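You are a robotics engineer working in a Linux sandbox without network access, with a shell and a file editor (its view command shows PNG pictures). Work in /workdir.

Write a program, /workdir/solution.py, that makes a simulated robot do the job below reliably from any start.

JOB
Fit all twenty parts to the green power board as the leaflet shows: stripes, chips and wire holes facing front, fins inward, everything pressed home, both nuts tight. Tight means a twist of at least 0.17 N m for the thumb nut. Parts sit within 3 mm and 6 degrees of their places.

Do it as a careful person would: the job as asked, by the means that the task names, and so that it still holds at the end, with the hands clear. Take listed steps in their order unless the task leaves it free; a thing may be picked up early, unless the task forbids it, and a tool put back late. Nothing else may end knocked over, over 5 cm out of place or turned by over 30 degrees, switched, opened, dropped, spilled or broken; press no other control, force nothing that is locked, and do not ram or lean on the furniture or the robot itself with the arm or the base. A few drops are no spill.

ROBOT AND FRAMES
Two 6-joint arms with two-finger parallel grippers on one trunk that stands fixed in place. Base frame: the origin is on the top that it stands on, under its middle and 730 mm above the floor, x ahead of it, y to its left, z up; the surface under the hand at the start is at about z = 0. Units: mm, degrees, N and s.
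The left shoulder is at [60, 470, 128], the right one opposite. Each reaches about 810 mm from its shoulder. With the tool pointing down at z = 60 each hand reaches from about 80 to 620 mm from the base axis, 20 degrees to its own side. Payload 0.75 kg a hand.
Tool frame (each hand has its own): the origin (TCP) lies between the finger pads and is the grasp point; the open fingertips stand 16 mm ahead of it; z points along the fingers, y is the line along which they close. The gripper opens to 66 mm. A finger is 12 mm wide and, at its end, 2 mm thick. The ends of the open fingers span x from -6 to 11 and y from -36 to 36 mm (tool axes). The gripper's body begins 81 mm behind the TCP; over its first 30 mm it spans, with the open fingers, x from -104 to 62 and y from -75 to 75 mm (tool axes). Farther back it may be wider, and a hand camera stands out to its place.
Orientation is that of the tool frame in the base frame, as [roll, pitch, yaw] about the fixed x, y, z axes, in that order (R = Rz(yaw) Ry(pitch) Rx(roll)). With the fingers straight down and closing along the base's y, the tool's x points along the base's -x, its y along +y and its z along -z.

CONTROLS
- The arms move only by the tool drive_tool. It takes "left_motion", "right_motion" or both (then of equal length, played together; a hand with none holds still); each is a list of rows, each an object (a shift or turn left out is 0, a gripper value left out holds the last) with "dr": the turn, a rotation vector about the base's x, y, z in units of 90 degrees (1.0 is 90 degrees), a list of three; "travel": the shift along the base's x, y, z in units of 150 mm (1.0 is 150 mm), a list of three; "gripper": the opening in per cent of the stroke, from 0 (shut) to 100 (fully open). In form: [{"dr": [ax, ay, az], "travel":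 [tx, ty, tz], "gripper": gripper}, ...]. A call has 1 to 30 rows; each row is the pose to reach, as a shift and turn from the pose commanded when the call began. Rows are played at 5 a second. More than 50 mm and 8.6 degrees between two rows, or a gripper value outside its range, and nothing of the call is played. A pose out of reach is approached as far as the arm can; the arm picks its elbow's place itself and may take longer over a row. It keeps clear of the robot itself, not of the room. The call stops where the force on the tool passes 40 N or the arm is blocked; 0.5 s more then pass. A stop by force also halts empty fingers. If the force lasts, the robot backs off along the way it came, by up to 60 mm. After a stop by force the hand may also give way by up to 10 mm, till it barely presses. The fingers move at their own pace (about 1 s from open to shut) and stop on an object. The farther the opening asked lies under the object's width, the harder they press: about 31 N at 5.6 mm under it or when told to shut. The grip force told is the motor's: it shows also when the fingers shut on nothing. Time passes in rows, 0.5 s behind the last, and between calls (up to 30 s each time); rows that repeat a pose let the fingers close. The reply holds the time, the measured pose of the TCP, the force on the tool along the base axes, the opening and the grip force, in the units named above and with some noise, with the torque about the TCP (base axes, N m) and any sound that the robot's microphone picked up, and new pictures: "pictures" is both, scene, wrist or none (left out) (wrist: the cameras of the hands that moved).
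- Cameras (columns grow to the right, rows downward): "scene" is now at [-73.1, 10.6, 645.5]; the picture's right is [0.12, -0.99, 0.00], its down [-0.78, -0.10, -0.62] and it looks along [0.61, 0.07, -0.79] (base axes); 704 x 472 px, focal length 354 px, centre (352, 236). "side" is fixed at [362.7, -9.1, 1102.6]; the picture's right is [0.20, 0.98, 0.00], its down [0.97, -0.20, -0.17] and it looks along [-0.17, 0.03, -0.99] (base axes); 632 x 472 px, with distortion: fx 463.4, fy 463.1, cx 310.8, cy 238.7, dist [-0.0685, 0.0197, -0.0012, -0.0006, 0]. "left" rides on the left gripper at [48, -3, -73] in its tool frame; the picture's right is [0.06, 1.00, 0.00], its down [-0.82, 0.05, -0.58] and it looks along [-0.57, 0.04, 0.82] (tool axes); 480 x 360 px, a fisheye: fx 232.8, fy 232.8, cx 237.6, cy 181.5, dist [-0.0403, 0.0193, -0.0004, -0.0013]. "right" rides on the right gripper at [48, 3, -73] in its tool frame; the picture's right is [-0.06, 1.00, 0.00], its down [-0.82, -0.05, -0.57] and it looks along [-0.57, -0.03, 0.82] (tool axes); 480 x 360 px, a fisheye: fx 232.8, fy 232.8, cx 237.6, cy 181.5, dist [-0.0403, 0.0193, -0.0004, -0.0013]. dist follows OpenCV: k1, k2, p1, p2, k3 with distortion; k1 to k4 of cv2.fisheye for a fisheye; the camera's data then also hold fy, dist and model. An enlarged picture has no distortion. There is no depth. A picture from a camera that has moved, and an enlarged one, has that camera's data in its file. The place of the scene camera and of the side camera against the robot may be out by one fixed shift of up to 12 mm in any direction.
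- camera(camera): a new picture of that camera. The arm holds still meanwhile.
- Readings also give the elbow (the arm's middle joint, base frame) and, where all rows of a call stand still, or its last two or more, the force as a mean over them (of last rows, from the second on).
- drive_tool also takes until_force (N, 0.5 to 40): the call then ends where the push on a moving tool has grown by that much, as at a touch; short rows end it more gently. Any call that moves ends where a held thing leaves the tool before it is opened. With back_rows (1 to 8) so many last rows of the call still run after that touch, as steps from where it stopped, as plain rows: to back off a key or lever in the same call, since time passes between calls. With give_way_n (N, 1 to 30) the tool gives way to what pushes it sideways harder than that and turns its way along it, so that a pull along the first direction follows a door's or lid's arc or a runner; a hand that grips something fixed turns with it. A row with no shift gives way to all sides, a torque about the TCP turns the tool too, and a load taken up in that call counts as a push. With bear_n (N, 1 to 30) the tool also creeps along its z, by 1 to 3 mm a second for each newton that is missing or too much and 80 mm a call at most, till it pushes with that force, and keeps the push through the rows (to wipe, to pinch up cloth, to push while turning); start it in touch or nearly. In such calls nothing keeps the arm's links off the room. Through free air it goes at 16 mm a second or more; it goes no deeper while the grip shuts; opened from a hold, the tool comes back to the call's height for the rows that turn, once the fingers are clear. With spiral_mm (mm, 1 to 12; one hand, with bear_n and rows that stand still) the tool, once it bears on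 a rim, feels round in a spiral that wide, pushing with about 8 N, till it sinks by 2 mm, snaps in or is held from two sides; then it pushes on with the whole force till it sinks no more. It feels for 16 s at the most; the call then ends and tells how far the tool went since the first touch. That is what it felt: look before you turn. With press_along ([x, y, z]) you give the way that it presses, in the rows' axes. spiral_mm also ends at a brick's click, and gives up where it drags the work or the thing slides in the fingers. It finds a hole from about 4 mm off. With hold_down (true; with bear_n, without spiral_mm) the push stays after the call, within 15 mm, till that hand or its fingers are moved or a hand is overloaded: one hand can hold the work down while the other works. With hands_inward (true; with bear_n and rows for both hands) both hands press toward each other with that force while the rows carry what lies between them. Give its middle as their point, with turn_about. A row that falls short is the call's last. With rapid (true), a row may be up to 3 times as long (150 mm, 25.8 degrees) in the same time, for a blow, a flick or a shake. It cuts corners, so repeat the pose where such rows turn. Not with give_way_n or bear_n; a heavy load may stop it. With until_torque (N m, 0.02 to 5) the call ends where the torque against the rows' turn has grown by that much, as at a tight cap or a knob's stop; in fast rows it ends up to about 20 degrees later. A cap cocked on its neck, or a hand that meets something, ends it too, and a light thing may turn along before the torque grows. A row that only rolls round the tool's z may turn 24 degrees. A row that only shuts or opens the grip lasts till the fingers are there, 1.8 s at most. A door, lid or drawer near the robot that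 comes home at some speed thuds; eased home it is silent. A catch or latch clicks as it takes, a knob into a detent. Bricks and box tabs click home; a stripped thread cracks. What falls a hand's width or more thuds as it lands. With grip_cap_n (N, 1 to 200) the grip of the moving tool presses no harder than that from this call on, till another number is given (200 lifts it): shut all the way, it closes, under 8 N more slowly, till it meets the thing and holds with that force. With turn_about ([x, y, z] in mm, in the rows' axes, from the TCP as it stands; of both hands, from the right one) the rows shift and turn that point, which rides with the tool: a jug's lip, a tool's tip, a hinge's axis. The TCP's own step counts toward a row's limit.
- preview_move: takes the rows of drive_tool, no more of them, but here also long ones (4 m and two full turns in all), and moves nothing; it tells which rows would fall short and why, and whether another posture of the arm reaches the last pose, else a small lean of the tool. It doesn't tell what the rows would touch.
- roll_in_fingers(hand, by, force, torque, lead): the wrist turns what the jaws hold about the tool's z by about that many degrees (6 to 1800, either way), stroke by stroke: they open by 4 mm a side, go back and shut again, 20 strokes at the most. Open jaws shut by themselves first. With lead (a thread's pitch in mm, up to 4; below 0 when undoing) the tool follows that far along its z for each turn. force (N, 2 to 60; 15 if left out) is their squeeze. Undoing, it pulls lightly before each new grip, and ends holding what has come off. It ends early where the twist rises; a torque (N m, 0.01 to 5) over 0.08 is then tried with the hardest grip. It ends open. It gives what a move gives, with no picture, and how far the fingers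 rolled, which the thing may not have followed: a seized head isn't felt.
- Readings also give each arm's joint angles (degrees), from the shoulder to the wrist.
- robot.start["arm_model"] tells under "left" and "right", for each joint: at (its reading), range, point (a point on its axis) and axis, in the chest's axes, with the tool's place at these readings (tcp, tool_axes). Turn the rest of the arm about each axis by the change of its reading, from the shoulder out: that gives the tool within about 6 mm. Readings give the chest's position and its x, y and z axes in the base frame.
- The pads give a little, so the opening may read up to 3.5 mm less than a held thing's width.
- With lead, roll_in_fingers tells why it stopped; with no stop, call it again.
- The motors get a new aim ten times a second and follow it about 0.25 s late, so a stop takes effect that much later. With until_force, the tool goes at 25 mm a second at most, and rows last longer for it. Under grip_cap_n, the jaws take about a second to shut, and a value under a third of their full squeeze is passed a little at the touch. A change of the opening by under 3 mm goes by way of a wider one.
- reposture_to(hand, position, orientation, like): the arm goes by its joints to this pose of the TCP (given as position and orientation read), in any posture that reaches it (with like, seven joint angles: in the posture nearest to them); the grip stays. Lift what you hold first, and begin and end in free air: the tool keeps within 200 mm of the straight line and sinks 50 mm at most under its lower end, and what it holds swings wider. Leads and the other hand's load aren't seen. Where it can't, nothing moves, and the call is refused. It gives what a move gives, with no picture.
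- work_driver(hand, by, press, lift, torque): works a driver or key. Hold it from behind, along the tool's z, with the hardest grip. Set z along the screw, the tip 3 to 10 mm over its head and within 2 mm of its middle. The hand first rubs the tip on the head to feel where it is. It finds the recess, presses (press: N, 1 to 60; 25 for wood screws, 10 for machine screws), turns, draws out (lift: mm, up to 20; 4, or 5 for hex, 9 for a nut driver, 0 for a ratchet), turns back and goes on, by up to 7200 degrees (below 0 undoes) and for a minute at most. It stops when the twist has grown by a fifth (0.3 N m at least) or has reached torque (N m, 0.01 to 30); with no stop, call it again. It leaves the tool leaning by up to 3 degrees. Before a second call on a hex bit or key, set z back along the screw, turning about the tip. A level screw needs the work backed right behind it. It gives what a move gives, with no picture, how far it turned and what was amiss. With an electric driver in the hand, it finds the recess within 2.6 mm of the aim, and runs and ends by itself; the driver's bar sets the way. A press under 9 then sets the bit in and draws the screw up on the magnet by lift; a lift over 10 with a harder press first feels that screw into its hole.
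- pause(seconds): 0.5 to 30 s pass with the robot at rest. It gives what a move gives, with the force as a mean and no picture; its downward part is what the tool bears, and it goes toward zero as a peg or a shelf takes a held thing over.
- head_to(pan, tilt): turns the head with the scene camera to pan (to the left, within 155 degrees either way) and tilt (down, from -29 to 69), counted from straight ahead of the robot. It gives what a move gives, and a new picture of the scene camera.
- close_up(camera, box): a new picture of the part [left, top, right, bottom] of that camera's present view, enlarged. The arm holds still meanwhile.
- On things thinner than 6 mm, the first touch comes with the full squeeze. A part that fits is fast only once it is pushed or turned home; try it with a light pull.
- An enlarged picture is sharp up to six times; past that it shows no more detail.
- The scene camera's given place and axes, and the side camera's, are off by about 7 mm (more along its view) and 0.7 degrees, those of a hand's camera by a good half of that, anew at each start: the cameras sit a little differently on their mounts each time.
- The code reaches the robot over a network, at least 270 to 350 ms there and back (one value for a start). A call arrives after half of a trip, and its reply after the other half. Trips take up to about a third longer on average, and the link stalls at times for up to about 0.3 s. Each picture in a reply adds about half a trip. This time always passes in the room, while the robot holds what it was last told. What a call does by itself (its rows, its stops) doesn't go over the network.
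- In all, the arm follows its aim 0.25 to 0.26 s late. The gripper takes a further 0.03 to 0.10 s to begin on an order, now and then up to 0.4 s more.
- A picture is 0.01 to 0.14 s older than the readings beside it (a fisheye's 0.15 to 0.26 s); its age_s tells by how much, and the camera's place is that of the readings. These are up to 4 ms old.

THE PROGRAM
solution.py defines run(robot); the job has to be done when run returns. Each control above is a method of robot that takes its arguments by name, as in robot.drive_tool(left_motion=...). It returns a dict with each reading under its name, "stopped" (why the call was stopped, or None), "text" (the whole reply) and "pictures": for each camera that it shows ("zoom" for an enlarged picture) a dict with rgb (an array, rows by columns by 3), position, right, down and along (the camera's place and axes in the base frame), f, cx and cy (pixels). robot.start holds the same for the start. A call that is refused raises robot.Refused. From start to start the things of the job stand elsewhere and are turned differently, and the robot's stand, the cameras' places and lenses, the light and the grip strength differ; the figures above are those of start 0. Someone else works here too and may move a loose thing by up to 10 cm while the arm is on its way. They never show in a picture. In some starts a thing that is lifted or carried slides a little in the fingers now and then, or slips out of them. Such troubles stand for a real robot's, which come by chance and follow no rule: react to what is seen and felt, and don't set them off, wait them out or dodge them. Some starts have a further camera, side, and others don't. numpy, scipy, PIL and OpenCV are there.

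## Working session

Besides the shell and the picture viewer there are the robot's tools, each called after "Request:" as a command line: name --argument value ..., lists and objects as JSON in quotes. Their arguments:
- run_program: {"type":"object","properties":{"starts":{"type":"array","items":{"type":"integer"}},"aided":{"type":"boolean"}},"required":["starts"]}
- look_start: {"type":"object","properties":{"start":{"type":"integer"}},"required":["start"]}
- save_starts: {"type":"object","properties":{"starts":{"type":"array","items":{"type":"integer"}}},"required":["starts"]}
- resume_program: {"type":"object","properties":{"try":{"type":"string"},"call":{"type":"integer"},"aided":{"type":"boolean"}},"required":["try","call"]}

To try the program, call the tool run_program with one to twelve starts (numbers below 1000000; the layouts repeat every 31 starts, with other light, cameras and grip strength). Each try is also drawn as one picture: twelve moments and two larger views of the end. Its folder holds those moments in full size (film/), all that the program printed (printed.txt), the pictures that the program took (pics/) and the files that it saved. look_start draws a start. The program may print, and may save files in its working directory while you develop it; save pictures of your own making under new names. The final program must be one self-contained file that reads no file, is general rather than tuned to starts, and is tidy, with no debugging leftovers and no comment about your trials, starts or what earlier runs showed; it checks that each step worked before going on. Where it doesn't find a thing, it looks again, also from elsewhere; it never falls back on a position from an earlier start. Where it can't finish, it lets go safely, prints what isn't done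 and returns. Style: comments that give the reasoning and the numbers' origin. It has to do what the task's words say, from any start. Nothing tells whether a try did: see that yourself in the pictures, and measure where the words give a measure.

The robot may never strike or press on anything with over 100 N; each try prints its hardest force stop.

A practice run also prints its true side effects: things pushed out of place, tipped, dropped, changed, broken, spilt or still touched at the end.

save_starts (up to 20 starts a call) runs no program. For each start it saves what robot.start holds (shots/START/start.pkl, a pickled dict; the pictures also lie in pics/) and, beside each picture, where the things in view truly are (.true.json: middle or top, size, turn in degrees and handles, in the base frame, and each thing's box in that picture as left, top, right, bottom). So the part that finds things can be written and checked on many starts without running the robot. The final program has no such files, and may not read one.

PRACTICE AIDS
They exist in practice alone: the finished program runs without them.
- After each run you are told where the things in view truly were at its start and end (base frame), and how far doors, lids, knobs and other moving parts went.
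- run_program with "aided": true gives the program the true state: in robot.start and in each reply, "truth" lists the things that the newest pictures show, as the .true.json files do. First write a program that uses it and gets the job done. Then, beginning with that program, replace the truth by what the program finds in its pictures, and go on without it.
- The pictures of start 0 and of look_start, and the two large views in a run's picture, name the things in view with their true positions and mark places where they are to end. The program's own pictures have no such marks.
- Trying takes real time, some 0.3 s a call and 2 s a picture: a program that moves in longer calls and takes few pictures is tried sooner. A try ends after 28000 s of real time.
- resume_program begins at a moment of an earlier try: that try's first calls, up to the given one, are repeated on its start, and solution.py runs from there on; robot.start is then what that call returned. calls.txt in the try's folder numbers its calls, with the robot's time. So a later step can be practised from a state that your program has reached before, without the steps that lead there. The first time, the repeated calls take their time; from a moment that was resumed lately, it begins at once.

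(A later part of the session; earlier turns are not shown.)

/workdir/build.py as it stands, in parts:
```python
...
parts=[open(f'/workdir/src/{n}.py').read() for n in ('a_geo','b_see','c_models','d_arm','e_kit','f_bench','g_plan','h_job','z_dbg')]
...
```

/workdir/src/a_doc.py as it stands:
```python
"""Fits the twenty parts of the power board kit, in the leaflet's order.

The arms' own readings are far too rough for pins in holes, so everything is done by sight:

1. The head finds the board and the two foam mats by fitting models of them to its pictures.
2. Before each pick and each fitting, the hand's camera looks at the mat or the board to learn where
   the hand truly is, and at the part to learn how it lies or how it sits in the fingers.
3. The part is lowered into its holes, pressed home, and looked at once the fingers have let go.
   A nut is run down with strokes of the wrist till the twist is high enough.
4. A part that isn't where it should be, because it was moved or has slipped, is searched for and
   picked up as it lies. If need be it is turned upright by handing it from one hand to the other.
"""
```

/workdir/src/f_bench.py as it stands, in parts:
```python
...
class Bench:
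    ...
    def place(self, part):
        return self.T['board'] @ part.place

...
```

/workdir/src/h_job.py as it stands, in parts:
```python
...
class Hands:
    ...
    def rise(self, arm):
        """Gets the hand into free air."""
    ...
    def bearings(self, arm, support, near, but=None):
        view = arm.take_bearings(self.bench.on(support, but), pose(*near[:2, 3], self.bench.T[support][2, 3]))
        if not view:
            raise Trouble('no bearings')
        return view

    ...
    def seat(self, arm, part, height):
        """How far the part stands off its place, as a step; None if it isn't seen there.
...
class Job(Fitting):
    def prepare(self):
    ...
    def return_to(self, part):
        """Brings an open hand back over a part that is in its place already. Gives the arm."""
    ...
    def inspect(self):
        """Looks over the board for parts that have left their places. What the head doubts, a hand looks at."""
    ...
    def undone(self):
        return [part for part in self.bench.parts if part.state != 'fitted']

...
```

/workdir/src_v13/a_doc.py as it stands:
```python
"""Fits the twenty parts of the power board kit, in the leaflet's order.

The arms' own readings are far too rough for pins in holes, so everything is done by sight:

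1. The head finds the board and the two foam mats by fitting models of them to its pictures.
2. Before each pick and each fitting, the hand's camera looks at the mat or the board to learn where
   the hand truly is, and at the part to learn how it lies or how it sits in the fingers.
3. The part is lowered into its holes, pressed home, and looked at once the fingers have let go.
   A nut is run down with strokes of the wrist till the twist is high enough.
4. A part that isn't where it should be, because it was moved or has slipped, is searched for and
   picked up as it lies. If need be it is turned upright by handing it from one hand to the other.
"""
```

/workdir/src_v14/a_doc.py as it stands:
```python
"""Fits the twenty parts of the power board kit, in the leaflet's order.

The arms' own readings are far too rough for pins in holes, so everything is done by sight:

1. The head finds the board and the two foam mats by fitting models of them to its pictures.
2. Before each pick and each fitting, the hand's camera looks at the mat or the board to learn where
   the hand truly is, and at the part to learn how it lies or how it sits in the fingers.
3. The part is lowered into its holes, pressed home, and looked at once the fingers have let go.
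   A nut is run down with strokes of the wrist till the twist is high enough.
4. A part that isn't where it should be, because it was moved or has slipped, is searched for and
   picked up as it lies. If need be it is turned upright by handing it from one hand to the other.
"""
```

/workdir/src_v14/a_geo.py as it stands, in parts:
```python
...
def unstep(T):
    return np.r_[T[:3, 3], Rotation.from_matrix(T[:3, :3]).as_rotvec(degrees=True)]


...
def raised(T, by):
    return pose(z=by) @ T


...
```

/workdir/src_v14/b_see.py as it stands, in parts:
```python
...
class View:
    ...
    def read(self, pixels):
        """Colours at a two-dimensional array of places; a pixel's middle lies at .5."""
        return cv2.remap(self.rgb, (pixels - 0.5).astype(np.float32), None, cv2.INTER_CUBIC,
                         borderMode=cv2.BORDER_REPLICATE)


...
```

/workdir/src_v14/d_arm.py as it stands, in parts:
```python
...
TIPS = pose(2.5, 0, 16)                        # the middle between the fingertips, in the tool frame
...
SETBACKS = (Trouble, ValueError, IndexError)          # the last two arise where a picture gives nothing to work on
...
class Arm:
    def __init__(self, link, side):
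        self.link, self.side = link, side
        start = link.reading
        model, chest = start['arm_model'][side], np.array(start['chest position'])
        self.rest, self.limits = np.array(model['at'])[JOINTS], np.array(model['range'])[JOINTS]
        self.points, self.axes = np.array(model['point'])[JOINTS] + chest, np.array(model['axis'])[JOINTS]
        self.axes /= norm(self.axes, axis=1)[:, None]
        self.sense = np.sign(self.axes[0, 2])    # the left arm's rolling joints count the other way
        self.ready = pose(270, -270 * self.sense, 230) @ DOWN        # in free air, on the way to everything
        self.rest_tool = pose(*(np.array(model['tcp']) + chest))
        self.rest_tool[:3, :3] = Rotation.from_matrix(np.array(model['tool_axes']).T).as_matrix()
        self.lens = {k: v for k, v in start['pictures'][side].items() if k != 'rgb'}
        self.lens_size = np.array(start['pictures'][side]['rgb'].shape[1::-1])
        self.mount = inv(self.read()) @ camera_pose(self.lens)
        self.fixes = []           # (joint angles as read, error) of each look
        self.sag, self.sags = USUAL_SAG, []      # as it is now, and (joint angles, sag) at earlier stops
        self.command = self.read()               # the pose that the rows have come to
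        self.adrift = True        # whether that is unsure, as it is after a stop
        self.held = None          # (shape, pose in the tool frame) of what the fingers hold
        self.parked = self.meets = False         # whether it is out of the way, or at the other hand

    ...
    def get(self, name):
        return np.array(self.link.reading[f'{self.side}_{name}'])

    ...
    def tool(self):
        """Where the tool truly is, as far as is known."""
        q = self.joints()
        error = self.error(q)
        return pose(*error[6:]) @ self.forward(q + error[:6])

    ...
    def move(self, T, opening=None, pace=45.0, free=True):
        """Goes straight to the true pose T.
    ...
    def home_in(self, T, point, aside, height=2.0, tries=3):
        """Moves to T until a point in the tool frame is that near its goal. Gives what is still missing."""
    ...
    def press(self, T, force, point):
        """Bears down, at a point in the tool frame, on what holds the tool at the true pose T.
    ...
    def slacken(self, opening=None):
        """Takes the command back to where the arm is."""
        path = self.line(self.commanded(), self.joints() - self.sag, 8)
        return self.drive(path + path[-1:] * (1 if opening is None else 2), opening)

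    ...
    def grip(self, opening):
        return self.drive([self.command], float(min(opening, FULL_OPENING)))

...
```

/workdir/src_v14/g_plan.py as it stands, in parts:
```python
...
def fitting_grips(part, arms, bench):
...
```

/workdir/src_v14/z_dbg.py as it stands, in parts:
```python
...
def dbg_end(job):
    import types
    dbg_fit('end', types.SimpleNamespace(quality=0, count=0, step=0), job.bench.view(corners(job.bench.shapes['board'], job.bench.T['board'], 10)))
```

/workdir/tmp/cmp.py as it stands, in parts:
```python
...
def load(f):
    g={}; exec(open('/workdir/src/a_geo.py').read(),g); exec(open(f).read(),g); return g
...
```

View /workdir/tmp/m.png

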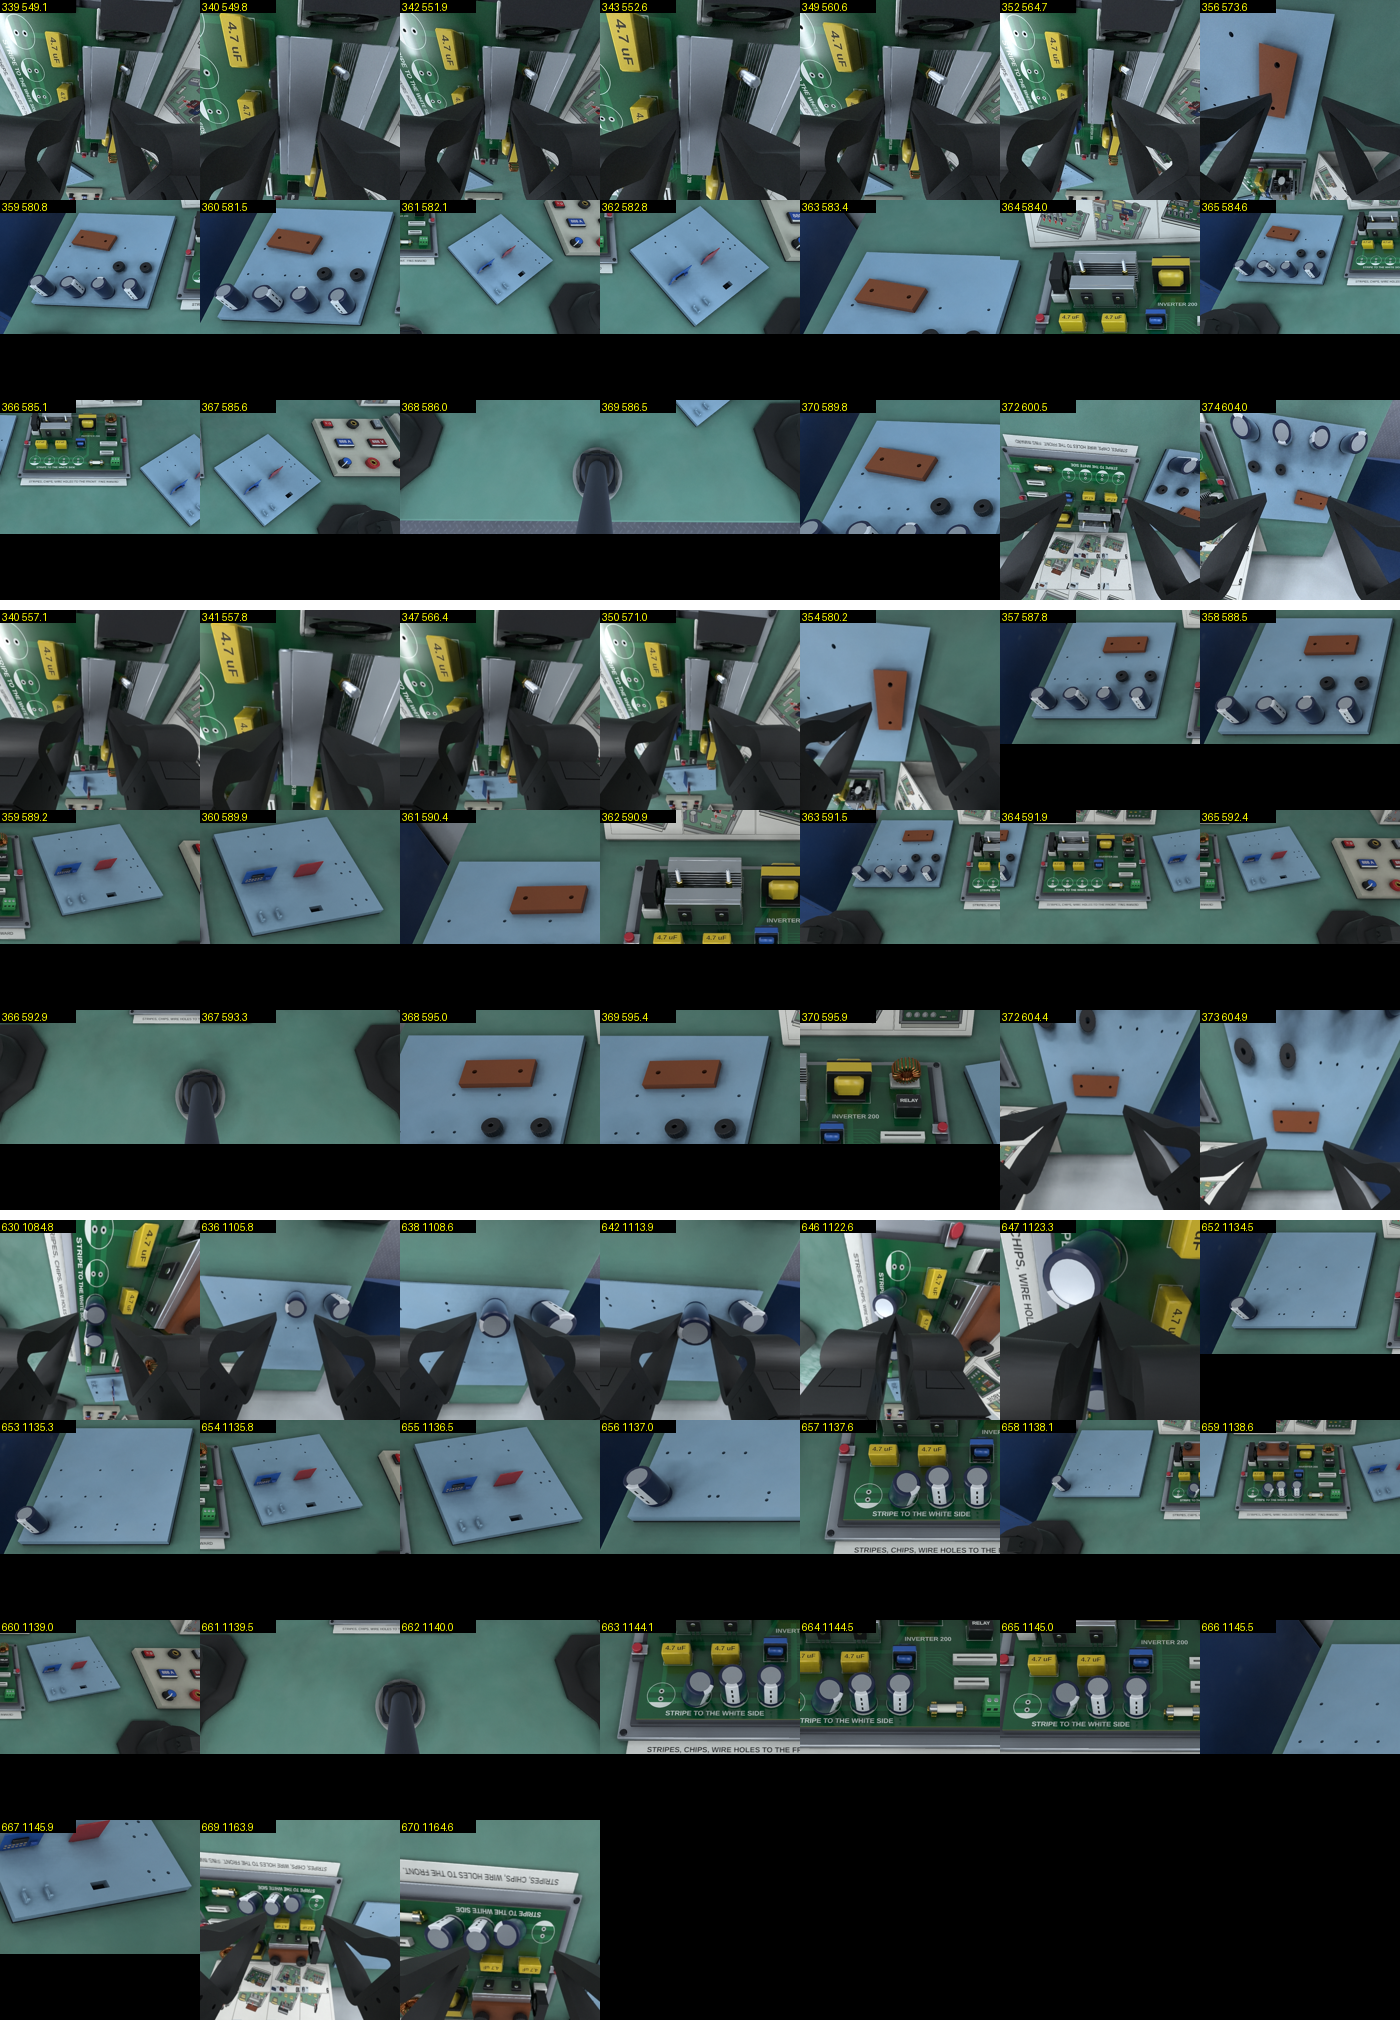

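```bash
cd /workdir && cp solution.py tmp/solution_048.py && cat exp/full.py src/z_dbg.py build.py | head -80
```

```text
def run(robot):
    job = Job(robot)
    try:
        job.prepare()
        DBG.views = True  #DBG
        job.assemble()
    except SETBACKS as trouble:
        print('Stopped:', trouble)
    for _ in range(3):
        with contextlib.suppress(*SETBACKS):
            job.free_hands()
            break
    dbg_end(job)  #DBG
    if job.undone():
        print('Not fitted:', ', '.join(part.name for part in job.undone()))
    else:
        print('All twenty parts are fitted.')
import pickle as _pk, time as _tm
from PIL import Image as _Im, ImageDraw as _Dr
np.set_printoptions(precision=2, suppress=True, linewidth=200)
class DBG:
    data = []; n = 0; pics = 0; t = 0.0; save = True; views = False; norock = False; all = False; askew = 0; log = open('log.txt', 'w')
def note(*a):
    print(DBG.n, '%.0fs' % DBG.t, *a, file=DBG.log, flush=True)
def dbg_call(name, kw, r):
    DBG.n += 1; DBG.t = r.get('time_s', DBG.t)
    if name in ('close_up', 'camera', 'head_to', 'preview_move'):
        if r.get('heard'): note('   heard', r['heard'])
        return
    h = kw.get('hand') or ('left' if 'left_motion' in kw else 'right')
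    opts = {k: v for k, v in kw.items() if not k.endswith('_motion')}
    note('  ', name[:5], h[0], len(kw.get(h + '_motion', [])), opts or '', r[h + '_position'], 'F', r[h + '_force'], 'o', r[h + '_opening'], r[h + '_gripper_force'], r['stopped'] or '', *[f'{k}={v}' for k, v in r.items() if not k.startswith(('left_', 'right_', 'chest', 'head', 'text', 'time_s', 'stopped', 'pictures')) and 'joints allow' not in k], *([r[h + '_mean force']] if h + '_mean force' in r and 'bear_n' in kw else []))
def dbg_fit(tag, fit, view, extra=''):
    note('  fit', tag, 'q%.2f' % fit.quality, fit.count, fit.step, extra if len(extra) else '')
    if DBG.save:
        _pk.dump(dict(riders=[own for _, own in view.riders], T=view.T, f=view.f, centre=view.centre, traces=[(t.pixels.astype(np.float32)) for t in getattr(fit, 'traces', [])], borne=getattr(fit, 'borne', None), rgb=cv2.imencode('.jpg', view.raw[..., ::-1], [1, 93])[1]), open(f'f{DBG.n:04d}_{tag}.pkl', 'wb'))
def dbg_state(tag, obj):
    link = obj.link; robot = link.robot; link.robot = None; rd = link.reading
    link.reading = {k: v for k, v in rd.items() if k != 'pictures'}
    try: _pk.dump(obj.dump(), open(f's{DBG.n:04d}_{tag}.state', 'wb'))
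    finally: link.robot = robot; link.reading = rd
IDS = {(399, 444): 31, (313, 389): 32, (325, 367): 33, (274, 316): 34, (361, 424): 35, (340, 323): 36, (313, 278): 37, (283, 309): 38, (307, 285): 39, (401, 393): 40, (248, 387): 41, (392, 448): 42}
def start_id(robot):
    p = robot.start['left_position']; k = min(IDS, key=lambda k: abs(k[0] - p[0]) + abs(k[1] - p[1])); return IDS[k]
def dbg_pack(view):
    return dict(T=view.T, f=view.f, centre=view.centre, traces=[], borne=None, rgb=cv2.imencode('.jpg', view.raw[..., ::-1], [1, 95])[1])
def dbg_unpack(d):
    return View(dict(rgb=cv2.imdecode(d['rgb'], 1)[..., ::-1].copy(), f=d['f'], cx=d['centre'][0], cy=d['centre'][1]), d['T'])
def dbg_end(job):
    import types
    dbg_fit('end', types.SimpleNamespace(quality=0, count=0, step=0), job.bench.view(corners(job.bench.shapes['board'], job.bench.T['board'], 10)))
"""build.py [main file] [state file]: writes solution.py (dev build keeps #DBG lines)."""
import sys, re, json, pickle, base64, zlib, os
PV=json.load(open('/workdir/dev/params.json'))
def bake(s):
    def f(m):
        v=PV.get(m.group(1),float(m.group(2))); v=round(v,2); return str(int(v)) if v==int(v) else str(v)
    return re.sub(r"P\('([\w.]+)', (-?[\d.]+)\)",f,s)
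main=sys.argv[1]
parts=[open(f'/workdir/src/{n}.py').read() for n in ('a_geo','b_see','c_models','d_arm','e_kit','f_bench','g_plan','h_job','z_dbg')]
s=bake('\n\n'.join(parts))
if len(sys.argv)>2:
    s+='''

def restore(robot):
    import base64, zlib
    d = _pk.loads(zlib.decompress(base64.b64decode(%r)))
    job = Job.__new__(Job); job.link = Link(robot); job.bench = Bench(job.link); job.bench.__dict__.update(d['bench'])
    job.bench.first_views = [dbg_unpack(v) for v in d['views']]; job.arms = {}; DBG.n = d['n']; parts = job.bench.parts
    for p, st in zip(parts, d['parts']): p.T, p.state, p.tried, p.strayed = (*st, False)[:4]
    for side, v in d['arms'].items():
        a = job.arms[side] = Arm.__new__(Arm); a.__dict__.update(v); a.link = job.link
        a.fixes = [(q, e if len(e) == 9 else a.least_error(q, a.forward(q + e))) for q, e in a.fixes]
        h = d['held'][side]; a.held = h and (parts[h[0]].shape, h[1])
        if h: parts[h[0]].planned = inv(h[1])
    return job
''' % base64.b64encode(zlib.compress(open(sys.argv[2],'rb').read())).decode()
s+='\n\n'+open(main).read()
open('/workdir/solution.py','w').write(s)
compile(s,'solution.py','exec')
```

Request:
save_starts --starts '[108,109]'

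```text
shots/108: start.pkl, pics/000_scene.true.json, pics/000_right.true.json, pics/000_left.true.json, pics/000_side.true.json
shots/109: start.pkl, pics/000_scene.true.json, pics/000_right.true.json, pics/000_left.true.json, pics/000_side.true.json
```

```bash
cd /workdir && python - <<'E'
import pickle
ms={s:pickle.load(open(f'shots/{s}/start.pkl','rb'))['arm_model'] for s in (108,109)}
print(ms[108]==ms[109])
src='''
MODEL = %r

def run(robot):
    start = dict(robot.pause(seconds=0.5)); start['arm_model'] = MODEL
    start['pictures'] = {s: robot.camera(camera=s)['pictures'][s] for s in ('left', 'right')}
    class R:
        Refused = robot.Refused
        def __getattr__(self, n): return getattr(robot, n)
    r = R(); r.start = start
    job = Job(r)
    for p in job.bench.parts: p.state = 'fitted'
    job.prepare()
    for p in job.bench.parts: p.T = job.bench.place(p)
    for k in ORDER:
        part = job.bench.parts[k]
        try:
            grips = fitting_grips(part, job.arms.values(), job.bench); grip = grips[0]
            arm = job.return_to(part)
            print(part.name, 'seat', job.seat(arm, part, 0))
            goal = part.T @ grip.pose
            arm.home_in(raised(goal, 9), TIPS[:3, 3], 2)
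            job.bearings(arm, 'board', part.T)
            arm.home_in(goal, TIPS[:3, 3], 1.3)
            arm.grip(0); job.link.heard = ''
            t0 = arm.tool()
            for up in (3, 7, 12, 18):
                arm.move(raised(t0, up), pace=3, free=False)
                print('   up', up, 'rose %%.1f' %% (arm.tool()[2, 3] - t0[2, 3]), arm.get('force'), arm.get('opening'), repr(job.link.heard))
                if job.link.heard: break
            arm.move(t0, pace=3, free=False); arm.press(t0, 16, TIPS[:3, 3]); print('   pressed', repr(job.link.heard))
            arm.slacken(); arm.grip(arm.get('opening') + 9); job.rise(arm)
        except SETBACKS as e: print(part.name, 'TROUBLE', e)
'''
for s,order in ((109,[14,18,15]),(108,[19,18])):
    open(f'exp/latch{s}.py','w').write(src % (ms[s],) + f'\nORDER = {order}\n')
E
python build.py exp/latch109.py
```

```text
False
```

Request:
resume_program --try "048_start109" --call 945

```text
start 109: the program crashed; ended at 1690 s after 58 calls; force stops 2, the hardest at 41 N; side effects: none; picture: runs/050_start109/film.png
truly, at the start (base frame, mm): transistor heat sink middle [313.0, 416.0, 32.0], turned -74.0 degrees; transistor heat sink middle [350.0, 290.0, 32.0], turned -74.0 degrees; cooling fan middle [418.0, 304.0, 39.0], turned 16.0 degrees; clamp bar middle [384.0, 420.0, 19.0], turned -74.0 degrees; film capacitor middle [246.0, 427.0, 24.0], turned -74.0 degrees; film capacitor middle [266.0, 360.0, 24.0], turned -74.0 degrees; large transformer middle [348.0, -252.0, 33.0], turned -83.0 degrees; small transformer middle [285.0, -381.0, 24.0], turned -83.0 degrees; ring choke middle [358.0, -339.0, 31.0], turned 7.0 degrees; relay middle [219.0, -385.0, 22.0], turned -83.0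 degrees; thumb nut middle [284.0, 298.0, 22.0], turned -74.0 degrees; thumb nut middle [301.0, 241.0, 22.0], turned -74.0 degrees; striped capacitor middle [187.0, 410.0, 34.0], turned -74.0 degrees; striped capacitor middle [205.0, 349.0, 34.0], turned 16.0 degrees; striped capacitor middle [223.0, 288.0, 34.0], turned 106.0 degrees; striped capacitor middle [241.0, 227.0, 34.0], turned -74.0 degrees
truly, at the end (base frame, mm): transistor heat sink middle [437.0, 80.0, 40.0], turned -90.0 degrees; transistor heat sink middle [384.0, 80.0, 40.0], turned 90.0 degrees; cooling fan middle [409.0, 145.0, 47.0], turned 90.0 degrees; clamp bar middle [410.0, 79.0, 68.0], turned -90.0 degrees; film capacitor middle [338.0, 120.0, 32.0], turned -90.0 degrees; film capacitor middle [338.0, 62.0, 32.0], turned -90.0 degrees; large transformer middle [422.0, -16.0, 41.0], turned -90.0 degrees; small transformer middle [348.0, 4.0, 32.0], turned -90.0 degrees; ring choke middle [434.0, -89.0, 39.0], turned 90.0 degrees; relay middle [388.0, -89.0, 30.0], turned -90.0 degrees; thumb nut middle [410.0, 110.0, 81.0], turned -132.0 degrees; thumb nut middle [410.0, 50.0, 81.0], turned -150.0 degrees; striped capacitor middle [290.0, 135.0, 42.0], turned -90.0 degrees; striped capacitor middle [290.0, 93.0, 42.0], turned -90.0 degrees; striped capacitor middle [291.0, 51.0, 42.0], turned -90.0 degrees; striped capacitor middle [291.0, 8.0, 43.0], turned -90.0 degrees
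Traceback (most recent call last):
  File "solution.py", line 2362, in run
    job.prepare()
    ~~~~~~~~~~~^^
  File "solution.py", line 2228, in prepare
    return self.bench.survey(tilt)
           ~~~~~~~~~~~~~~~~~^^^^^^
  File "solution.py", line 1458, in survey
    T = self.search([(self.shapes['board'], np.eye(4))], pose(340, 40, BOARD_HEIGHT), ((110, 12), (200, 60)),
  File "solution.py", line 1451, in search
    raise Trouble('the board or a mat is not seen')
<run_path>.Trouble: the board or a mat is not seen
```

```bash
cd /workdir && python - <<'E'
for s in (108,109):
    p=f'exp/latch{s}.py'; t=open(p).read()
    t=t.replace("    job.prepare()\n","""    plain = job.bench.search
    def search(things, *a):
        if things[0][0] is job.bench.shapes['board']: things = things + [(p.shape, p.place) for p in job.bench.parts]
        return plain(things, *a)
    job.bench.search = search
    job.prepare()
    print({k: unstep(v) for k, v in job.bench.T.items()})
""")
    open(p,'w').write(t)
E
python build.py exp/latch109.py
```

```text
(no output)
```

Request:
resume_program --try "048_start109" --call 945

```text
start 109: the program ran to its end; ended at 1795 s after 86 calls; force stops 0; side effects: none; picture: runs/051_start109/film.png
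truly, at the start (base frame, mm): transistor heat sink middle [313.0, 416.0, 32.0], turned -74.0 degrees; transistor heat sink middle [350.0, 290.0, 32.0], turned -74.0 degrees; cooling fan middle [418.0, 304.0, 39.0], turned 16.0 degrees; clamp bar middle [384.0, 420.0, 19.0], turned -74.0 degrees; film capacitor middle [246.0, 427.0, 24.0], turned -74.0 degrees; film capacitor middle [266.0, 360.0, 24.0], turned -74.0 degrees; large transformer middle [348.0, -252.0, 33.0], turned -83.0 degrees; small transformer middle [285.0, -381.0, 24.0], turned -83.0 degrees; ring choke middle [358.0, -339.0, 31.0], turned 7.0 degrees; relay middle [219.0, -385.0, 22.0], turned -83.0 degrees; thumb nut middle [284.0, 298.0, 22.0], turned -74.0 degrees; thumb nut middle [301.0, 241.0, 22.0], turned -74.0 degrees; striped capacitor middle [187.0, 410.0, 34.0], turned -74.0 degrees; striped capacitor middle [205.0, 349.0, 34.0], turned 16.0 degrees; striped capacitor middle [223.0, 288.0, 34.0], turned 106.0 degrees; striped capacitor middle [241.0, 227.0, 34.0], turned -74.0 degrees
truly, at the end (base frame, mm): transistor heat sink middle [437.0, 80.0, 40.0], turned -90.0 degrees; transistor heat sink middle [384.0, 80.0, 40.0], turned 90.0 degrees; cooling fan middle [409.0, 145.0, 47.0], turned 90.0 degrees; clamp bar middle [410.0, 79.0, 68.0], turned -90.0 degrees; film capacitor middle [338.0, 120.0, 32.0], turned -90.0 degrees; film capacitor middle [338.0, 62.0, 32.0], turned -90.0 degrees; large transformer middle [422.0, -16.0, 41.0], turned -90.0 degrees; small transformer middle [348.0, 4.0, 32.0], turned -90.0 degrees; ring choke middle [434.0, -89.0, 39.0], turned 90.0 degrees; relay middle [388.0, -89.0, 30.0], turned -90.0 degrees; thumb nut middle [410.0,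 110.0, 81.0], turned -132.0 degrees; thumb nut middle [410.0, 50.0, 81.0], turned -150.0 degrees; striped capacitor middle [290.0, 135.0, 42.0], turned -90.0 degrees; striped capacitor middle [290.0, 93.0, 42.0], turned -90.0 degrees; striped capacitor middle [290.0, 51.0, 42.0], turned -90.0 degrees; striped capacitor middle [292.0, -2.0, 46.0], turned -90.0 degrees
{'board': array([368.51,  23.12,  22.  ,   0.  ,   0.  ,   0.65]), 'left': array([313.13, 350.65,  14.  ,   0.  ,   0.  ,  16.86]), 'right': array([ 294.76, -296.67,   14.  ,    0.  ,    0.  ,    7.18])}
striped capacitor 1 seat [0.51 0.11 1.68 2.89 0.44 0.28]
   up 3 rose 0.3 [-2.  -2.9 -5.3] 28.8 ''
   up 7 rose 4.8 [-1.1 -2.5 -5.9] 28.8 'pop'
   pressed 'pop'
red card seat [-0.59  0.03  1.29 -0.47  2.68 -0.33]
   up 3 rose 1.3 [ 0.7  1.7 -9.1] 39.0 ''
   up 7 rose 1.8 [  1.3   1.6 -11.2] 39.0 ''
   up 12 rose 5.2 [ 2.7  4.3 -8. ] 39.0 ''
   up 18 rose 15.2 [ 0.1 -0.7 -3.6] 39.0 'pop'
   pressed 'popsnap'
striped capacitor 2 seat [ 0.28 -0.02  0.86 -0.47  0.56 -0.75]
   up 3 rose 0.5 [ 0.4  1.3 -9.9] 28.8 ''
   up 7 rose 1.1 [  1.4  -1.9 -11.7] 28.8 ''
   up 12 rose 6.3 [ 0.9 -0.8 -5.8] 28.8 'pop'
   pressed 'popsnap'
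```

```bash
cd /workdir && cp tmp/solution_048.py solution.py && grep -l "heard=.*pop\|heard .*pop" runs/0[34]*/log.txt | while read f; do echo "$f: $(grep -n "heard=.*pop\|heard .*pop" $f | awk '{print $1}' | tr '\n' ' ' | cut -c1-80)"; done | head -30; echo; grep -c RETRY runs/04[067]*/log.txt | grep -v ":0" | tr '\n' ' '; echo; grep -h "would not go in" runs/0[34]*/log.txt | cut -d' ' -f3- | sort | uniq -c
```

```text
runs/040_start63/log.txt:1 runs/040_start64/log.txt:1 runs/040_start69/log.txt:1 runs/040_start71/log.txt:5 runs/046_start104/log.txt:1 runs/046_start93/log.txt:1 runs/046_start94/log.txt:1 runs/046_start97/log.txt:2 runs/046_start99/log.txt:1 runs/047_start76/log.txt:1 runs/047_start82/log.txt:1 
      1 TROUBLE blue card it would not go in
      1 TROUBLE fan it would not go in
      1 TROUBLE fuse it would not go in
      2 TROUBLE red card it would not go in
      1 TROUBLE relay it would not go in
      2 TROUBLE terminal block it would not go in
```

```bash
cd /workdir && grep -l "pop" runs/0*/log.txt | head; grep -h -o "heard=[a-z ,]*" runs/04[067]*/log.txt | sort | uniq -c; for r in 040_start63 040_start64 040_start69 040_start71 046_start104 046_start93 046_start94 046_start97 046_start99 047_start76 047_start82; do echo "== $r"; grep -E "RETRY| hold |GRIP|RESULT" runs/$r/log.txt | grep -B3 -A3 RETRY | sed -E 's/\[ +/[/g; s/  +/ /g; s/([0-9]\.[0-9])[0-9]/\1/g' | grep -v GRIP | awk '{$2=""; print}' | cut -c1-70 | tr '\n' '|' ; echo; done
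```

```text
runs/014_start1/log.txt
runs/024_start0/log.txt
runs/024_start1/log.txt
runs/024_start10/log.txt
runs/024_start11/log.txt
runs/024_start2/log.txt
runs/024_start4/log.txt
runs/024_start5/log.txt
runs/024_start6/log.txt
runs/024_start7/log.txt
    214 heard=snap
     56 heard=snap 
     19 heard=thud
      1 heard=thud, thud
== 040_start63
768  hold [0.5 -0.1 1.0 1.4 -0.9 -0.2]|771  hold [-1.5 0.1 3.8 0.8 -7.8 -0.2]|779  RETRY|782  hold [0.1 -0.1 0.7 0.9 -7.0 0.0]|785  hold [0.6 -0.1 -0.9 0.6 -7.6 -0.1]|794  RESULT blue card q0.9 [0.1 -0.0 2. 1.0 0.2 0.0]|
== 040_start64
286  hold [-0.3 -0.0 -0.7 0.0 0.1 0.0]|289  hold [-0.3 -0.0 -0.7 0.2 0.0 0.0]|296  RETRY|299  hold [-0.9 -0.0 -3.0 0.2 -7.4 0.0]|302  hold [-1.0 -0.0 -2.9 0.2 -7.5 0.0]|311  RESULT fuse q0.7 [-0.0 -0.0 0.2 0.8 0.0 -0.5]|
== 040_start69
666  hold [0.5 -0.1 0.2 0.3 0.8 -0.5]|669  hold [0.6 -0.0 0.3 0.3 1.0 -0.5]|675  RETRY|721  hold [0.1 -0.1 -6.4 -1.1 0.3 -0.6]|723  hold [0.1 -0.1 -6.4 -1.0 0.3 -0.5]|
== 040_start71
1065  hold [-0.9 0.0 0.9 -1.2 0.1 0.1]|1069  hold [-1. 0.0 1.0 -1.4 -0.0 0.0]|1076  RETRY|1079  hold [-1.0 0.5 -0.6 -4.0 -0.4 0.3 ]|1083  hold [-0.8 -0.0 -0.9 -1.5 -4.5 -0.1]|1093  RETRY|1096  hold [-1.8 -0.6 1.1 0.5 -3.3 1.0]|1101  hold [-1.8 -0.9 0.9 1.9 -3.3 1.0]|1111  RETRY|1114  hold [-1.6 -1.0 0.8 2.0 -1.5 1.3]|1118  hold [-1.8 -0.9 1.2 1.7 -1.0 1.2]|1125  RETRY|-- |1253  hold [-1.1 0.3 1.4 -2.2 -2.6 -0.1]|1255  hold [-2.0 0.2 2.9 -1.4 -4.4 0.3]|1258  hold [-2.1 0.3 2.9 -1.6 -4.7 0.6]|1265  RETRY|1268  hold [-1.8 0.3 2.1 -2.5 -1.6 -0.0]|1273  hold [-1.5 0.4 1.6 -2.5 -1.0 -0.0]|1282  RESULT red card q0.9 [0.0 -0.2 -0.1 0.3 0.9 -0.1]|
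== 046_start104
215  hold [-2.9 0.5 3.2 -4.6 -6.4 0.3]|218  hold [-2.9 0.4 3.4 -4.8 -6.2 0.4]|226  RETRY|229  hold [0.4 0.2 -3.1 -4.6 2.7 0.1]|233  hold [0.2 0.2 -2.8 -4.6 2.3 0.1]|241  RESULT fuse q0.7 [-0.0 0.1 0.8 0.4 -0.0 0.2]|
== 046_start93
716  hold [0.5 -0.3 -0.1 0.7 0.3 2.1]|719  hold [0.5 -0.4 -0.2 1.0 0.4 2.3]|725  RETRY|728  hold [3.2 -0.2 -7.5 -0.2 9.8 2.2]|731  hold [3.2 -0.1 -7.5 -0.7 9.7 2.0]|740  RESULT striped capacitor 4 q0.9 [0.0 -0.0 -1.4 -0.7 0.8 -0.4]|
== 046_start94
687  hold [-0.2 0.1 -0.8 -0.2 -0.1 -0.2 ]|690  hold [-0.1 0.0 -0.8 -0.2 -0.0 -0.2]|695  RETRY|698  hold [-0.7 0.0 -1.3 0.2 -5.9 -0.0]|701  hold [-0.7 -0.1 -1.4 0.4 -6. 0.0]|709  RESULT striped capacitor 4 q0.9 [0. -0.0 0.8 -0.9 0.9 0.0]|
== 046_start97
739  hold [0.8 0.9 -0.0 -1.3 1.3 -0.9]|742  hold [0.8 1.2 -0.0 -1.5 1.3 -1.8]|748  RETRY|751  hold [4.1 0.1 -5.8 1.5 15.3 0.4]|754  hold [4.1 0.1 -5.8 1.5 15.3 0.4]|761  RETRY|764  hold [5.6 0.0 -10.0 1.3 16.8 0.6]|767  hold [5.5 0.1 -10.0 1.1 16.6 0.5]|778  RESULT striped capacitor 4 q0.9 [0.7 0.3 0.6 -0.0 2.4 0.2]|
== 046_start99
195  hold [-3.5 0.1 4.1 -0.3 -6.5 0.5]|198  hold [-3.5 0.1 4.2 -0.2 -6.4 0.6]|205  RETRY|208  hold [-0.4 -0.0 -2.4 -0.5 1.5 0.1]|211  hold [-0.5 -0.0 -2.4 -0.5 1.5 0.1]|222  RESULT fuse q0.7 [-0.1 0.1 2.2 0.2 0.0 -0.7]|
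== 047_start76
853  hold [0.8 -0.1 -0.5 0.1 -0.4 -0.1]|856  hold [0.8 -0.1 -0.5 0.2 -0.7 -0.0]|866  RETRY|869  hold [0.8 -0.0 -0.8 -0.1 -0.5 0.0]|873  hold [0.8 -0.1 -0.7 -0.0 -0.7 -0.1]|883  RESULT red card q1.0 [0.7 0.1 1.1 -0.0 -1.1 -0.1]|
== 047_start82
869  hold [0.3 -0.0 3.2 0.5 0.0 -0.3]|872  hold [0.3 -0.0 3.3 0.5 0.0 -0.4]|878  RETRY|881  hold [-0.3 0.1 2.4 -0.5 -4.3 0.5]|884  hold [-0.3 0.0 2.4 -0.5 -4.3 0.1 ]|892  RESULT striped capacitor 2 q0.9 [-0.0 -0.3 -1.9 1.7 -0.8 -0.1]|
```

```bash
cd /workdir && python - <<'E'
t=open('exp/latch109.py').read()
t=t.replace("""            arm.move(t0, pace=3, free=False); arm.press(t0, 16, TIPS[:3, 3]); print('   pressed', repr(job.link.heard))
            arm.slacken(); arm.grip(arm.get('opening') + 9); job.rise(arm)
        except SETBACKS as e: print(part.name, 'TROUBLE', e)
""","""            arm.slacken(); arm.grip(arm.get('opening') + 9); arm.move(raised(arm.tool(), part.top + 5), pace=10, free=False)
            print('   left at', job.seat(arm, part, 0), repr(job.link.heard)); job.rise(arm)
        except SETBACKS as e: print(part.name, 'TROUBLE', e)
    job.inspect()
    print('undone', [p.name for p in job.undone()])
    dbg_end(job)
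""").replace("for up in (3, 7, 12, 18):","for up in (3, 5, 7, 9, 11, 13, 15, 18):").replace("print('   up',","job.link.heard and print('   up',").replace("ORDER = [14, 18, 15]","ORDER = [15, 17, 18, 19, 4, 5]")
open('exp/pop109.py','w').write(t)
E
python build.py exp/pop109.py
```

```text
(no output)
```

Request:
resume_program --try "048_start109" --call 945

```text
start 109: the program ran to its end; ended at 1925 s after 178 calls; force stops 0; side effects: none; picture: runs/052_start109/film.png
truly, at the start (base frame, mm): transistor heat sink middle [313.0, 416.0, 32.0], turned -74.0 degrees; transistor heat sink middle [350.0, 290.0, 32.0], turned -74.0 degrees; cooling fan middle [418.0, 304.0, 39.0], turned 16.0 degrees; clamp bar middle [384.0, 420.0, 19.0], turned -74.0 degrees; film capacitor middle [246.0, 427.0, 24.0], turned -74.0 degrees; film capacitor middle [266.0, 360.0, 24.0], turned -74.0 degrees; large transformer middle [348.0, -252.0, 33.0], turned -83.0 degrees; small transformer middle [285.0, -381.0, 24.0], turned -83.0 degrees; ring choke middle [358.0, -339.0, 31.0], turned 7.0 degrees; relay middle [219.0, -385.0, 22.0], turned -83.0 degrees; thumb nut middle [284.0, 298.0, 22.0], turned -74.0 degrees; thumb nut middle [301.0, 241.0, 22.0], turned -74.0 degrees; striped capacitor middle [187.0, 410.0, 34.0], turned -74.0 degrees; striped capacitor middle [205.0, 349.0, 34.0], turned 16.0 degrees; striped capacitor middle [223.0, 288.0, 34.0], turned 106.0 degrees; striped capacitor middle [241.0, 227.0, 34.0], turned -74.0 degrees
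truly, at the end (base frame, mm): transistor heat sink middle [437.0, 80.0, 40.0], turned -90.0 degrees; transistor heat sink middle [384.0, 80.0, 40.0], turned 90.0 degrees; cooling fan middle [409.0, 145.0, 47.0], turned 90.0 degrees; clamp bar middle [410.0, 79.0, 68.0], turned -90.0 degrees; film capacitor middle [338.0, 120.0, 32.0], turned -90.0 degrees; film capacitor middle [338.0, 62.0, 32.0], turned -90.0 degrees; large transformer middle [422.0, -16.0, 41.0], turned -90.0 degrees; small transformer middle [348.0, 4.0, 32.0], turned -90.0 degrees; ring choke middle [434.0, -89.0, 39.0], turned 90.0 degrees; relay middle [388.0, -89.0, 30.0], turned -90.0 degrees; thumb nut middle [410.0, 110.0, 81.0], turned -132.0 degrees; thumb nut middle [410.0, 50.0, 81.0], turned -150.0 degrees; striped capacitor middle [337.0, 210.0, 15.0], turned 104.0 degrees; striped capacitor middle [290.0, 93.0, 42.0], turned -90.0 degrees; striped capacitor middle [289.0, 57.0, 47.0], turned -90.0 degrees; striped capacitor middle [291.0, 8.0, 43.0], turned -90.0 degrees
{'board': array([368.48,  23.15,  22.  ,   0.  ,   0.  ,   0.71]), 'left': array([313.17, 350.63,  14.  ,   0.  ,   0.  ,  16.86]), 'right': array([ 294.86, -296.74,   14.  ,    0.  ,    0.  ,    7.19])}
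striped capacitor 2 seat [ 0.26 -0.04  0.85 -0.48  0.44 -0.18]
   up 9 rose 6.3 [-1.5  0.1 -5.1] 28.8 'pop'
   left at None 'pop'
striped capacitor 4 seat [ 0.35  0.15 -1.43 -0.09  1.29 -1.02]
   up 11 rose 7.6 [ 3.  -3.5 -3.1] 28.8 'pop'
   left at None 'pop'
red card seat [-0.55  0.    1.29 -0.12  2.57 -0.2 ]
   up 11 rose 10.2 [ 1.9  2.2 -3.3] 39.0 'pop'
   left at None 'pop'
blue card seat [ 0.03 -0.4  -0.2   0.81 -0.26  0.18]
   up 9 rose 6.9 [ 0.   1.1 -3.5] 51.0 'pop'
   left at [ 0.76 -0.78  5.95  2.12  0.63 -4.4 ] 'pop'
terminal block seat [-0.41  0.37  1.94 -0.6  -1.62 -0.15]
   up 15 rose 15.2 [ 1.5  3.  -3.3] 23.0 'pop'
   left at None 'pop'
fuse seat [-0.07 -0.29  0.52  1.16  0.02 -0.74]
   up 9 rose 5.4 [ 0.8 -1.9 -6.3] 9.0 'pop'
   left at [-0.03  0.16  6.08  0.9   0.01  0.05] 'pop'
undone ['terminal block', 'fuse', 'striped capacitor 2', 'striped capacitor 4', 'red card', 'blue card']
```

```bash
cd /workdir && python tidy.py && cmp solution.py runs/048_start24/solution.py && echo same
```

```text
unused: ['_', '__init__', 'run']
undefined: []
2302 lines; longest 135 ; over 135: []
[]
same
```

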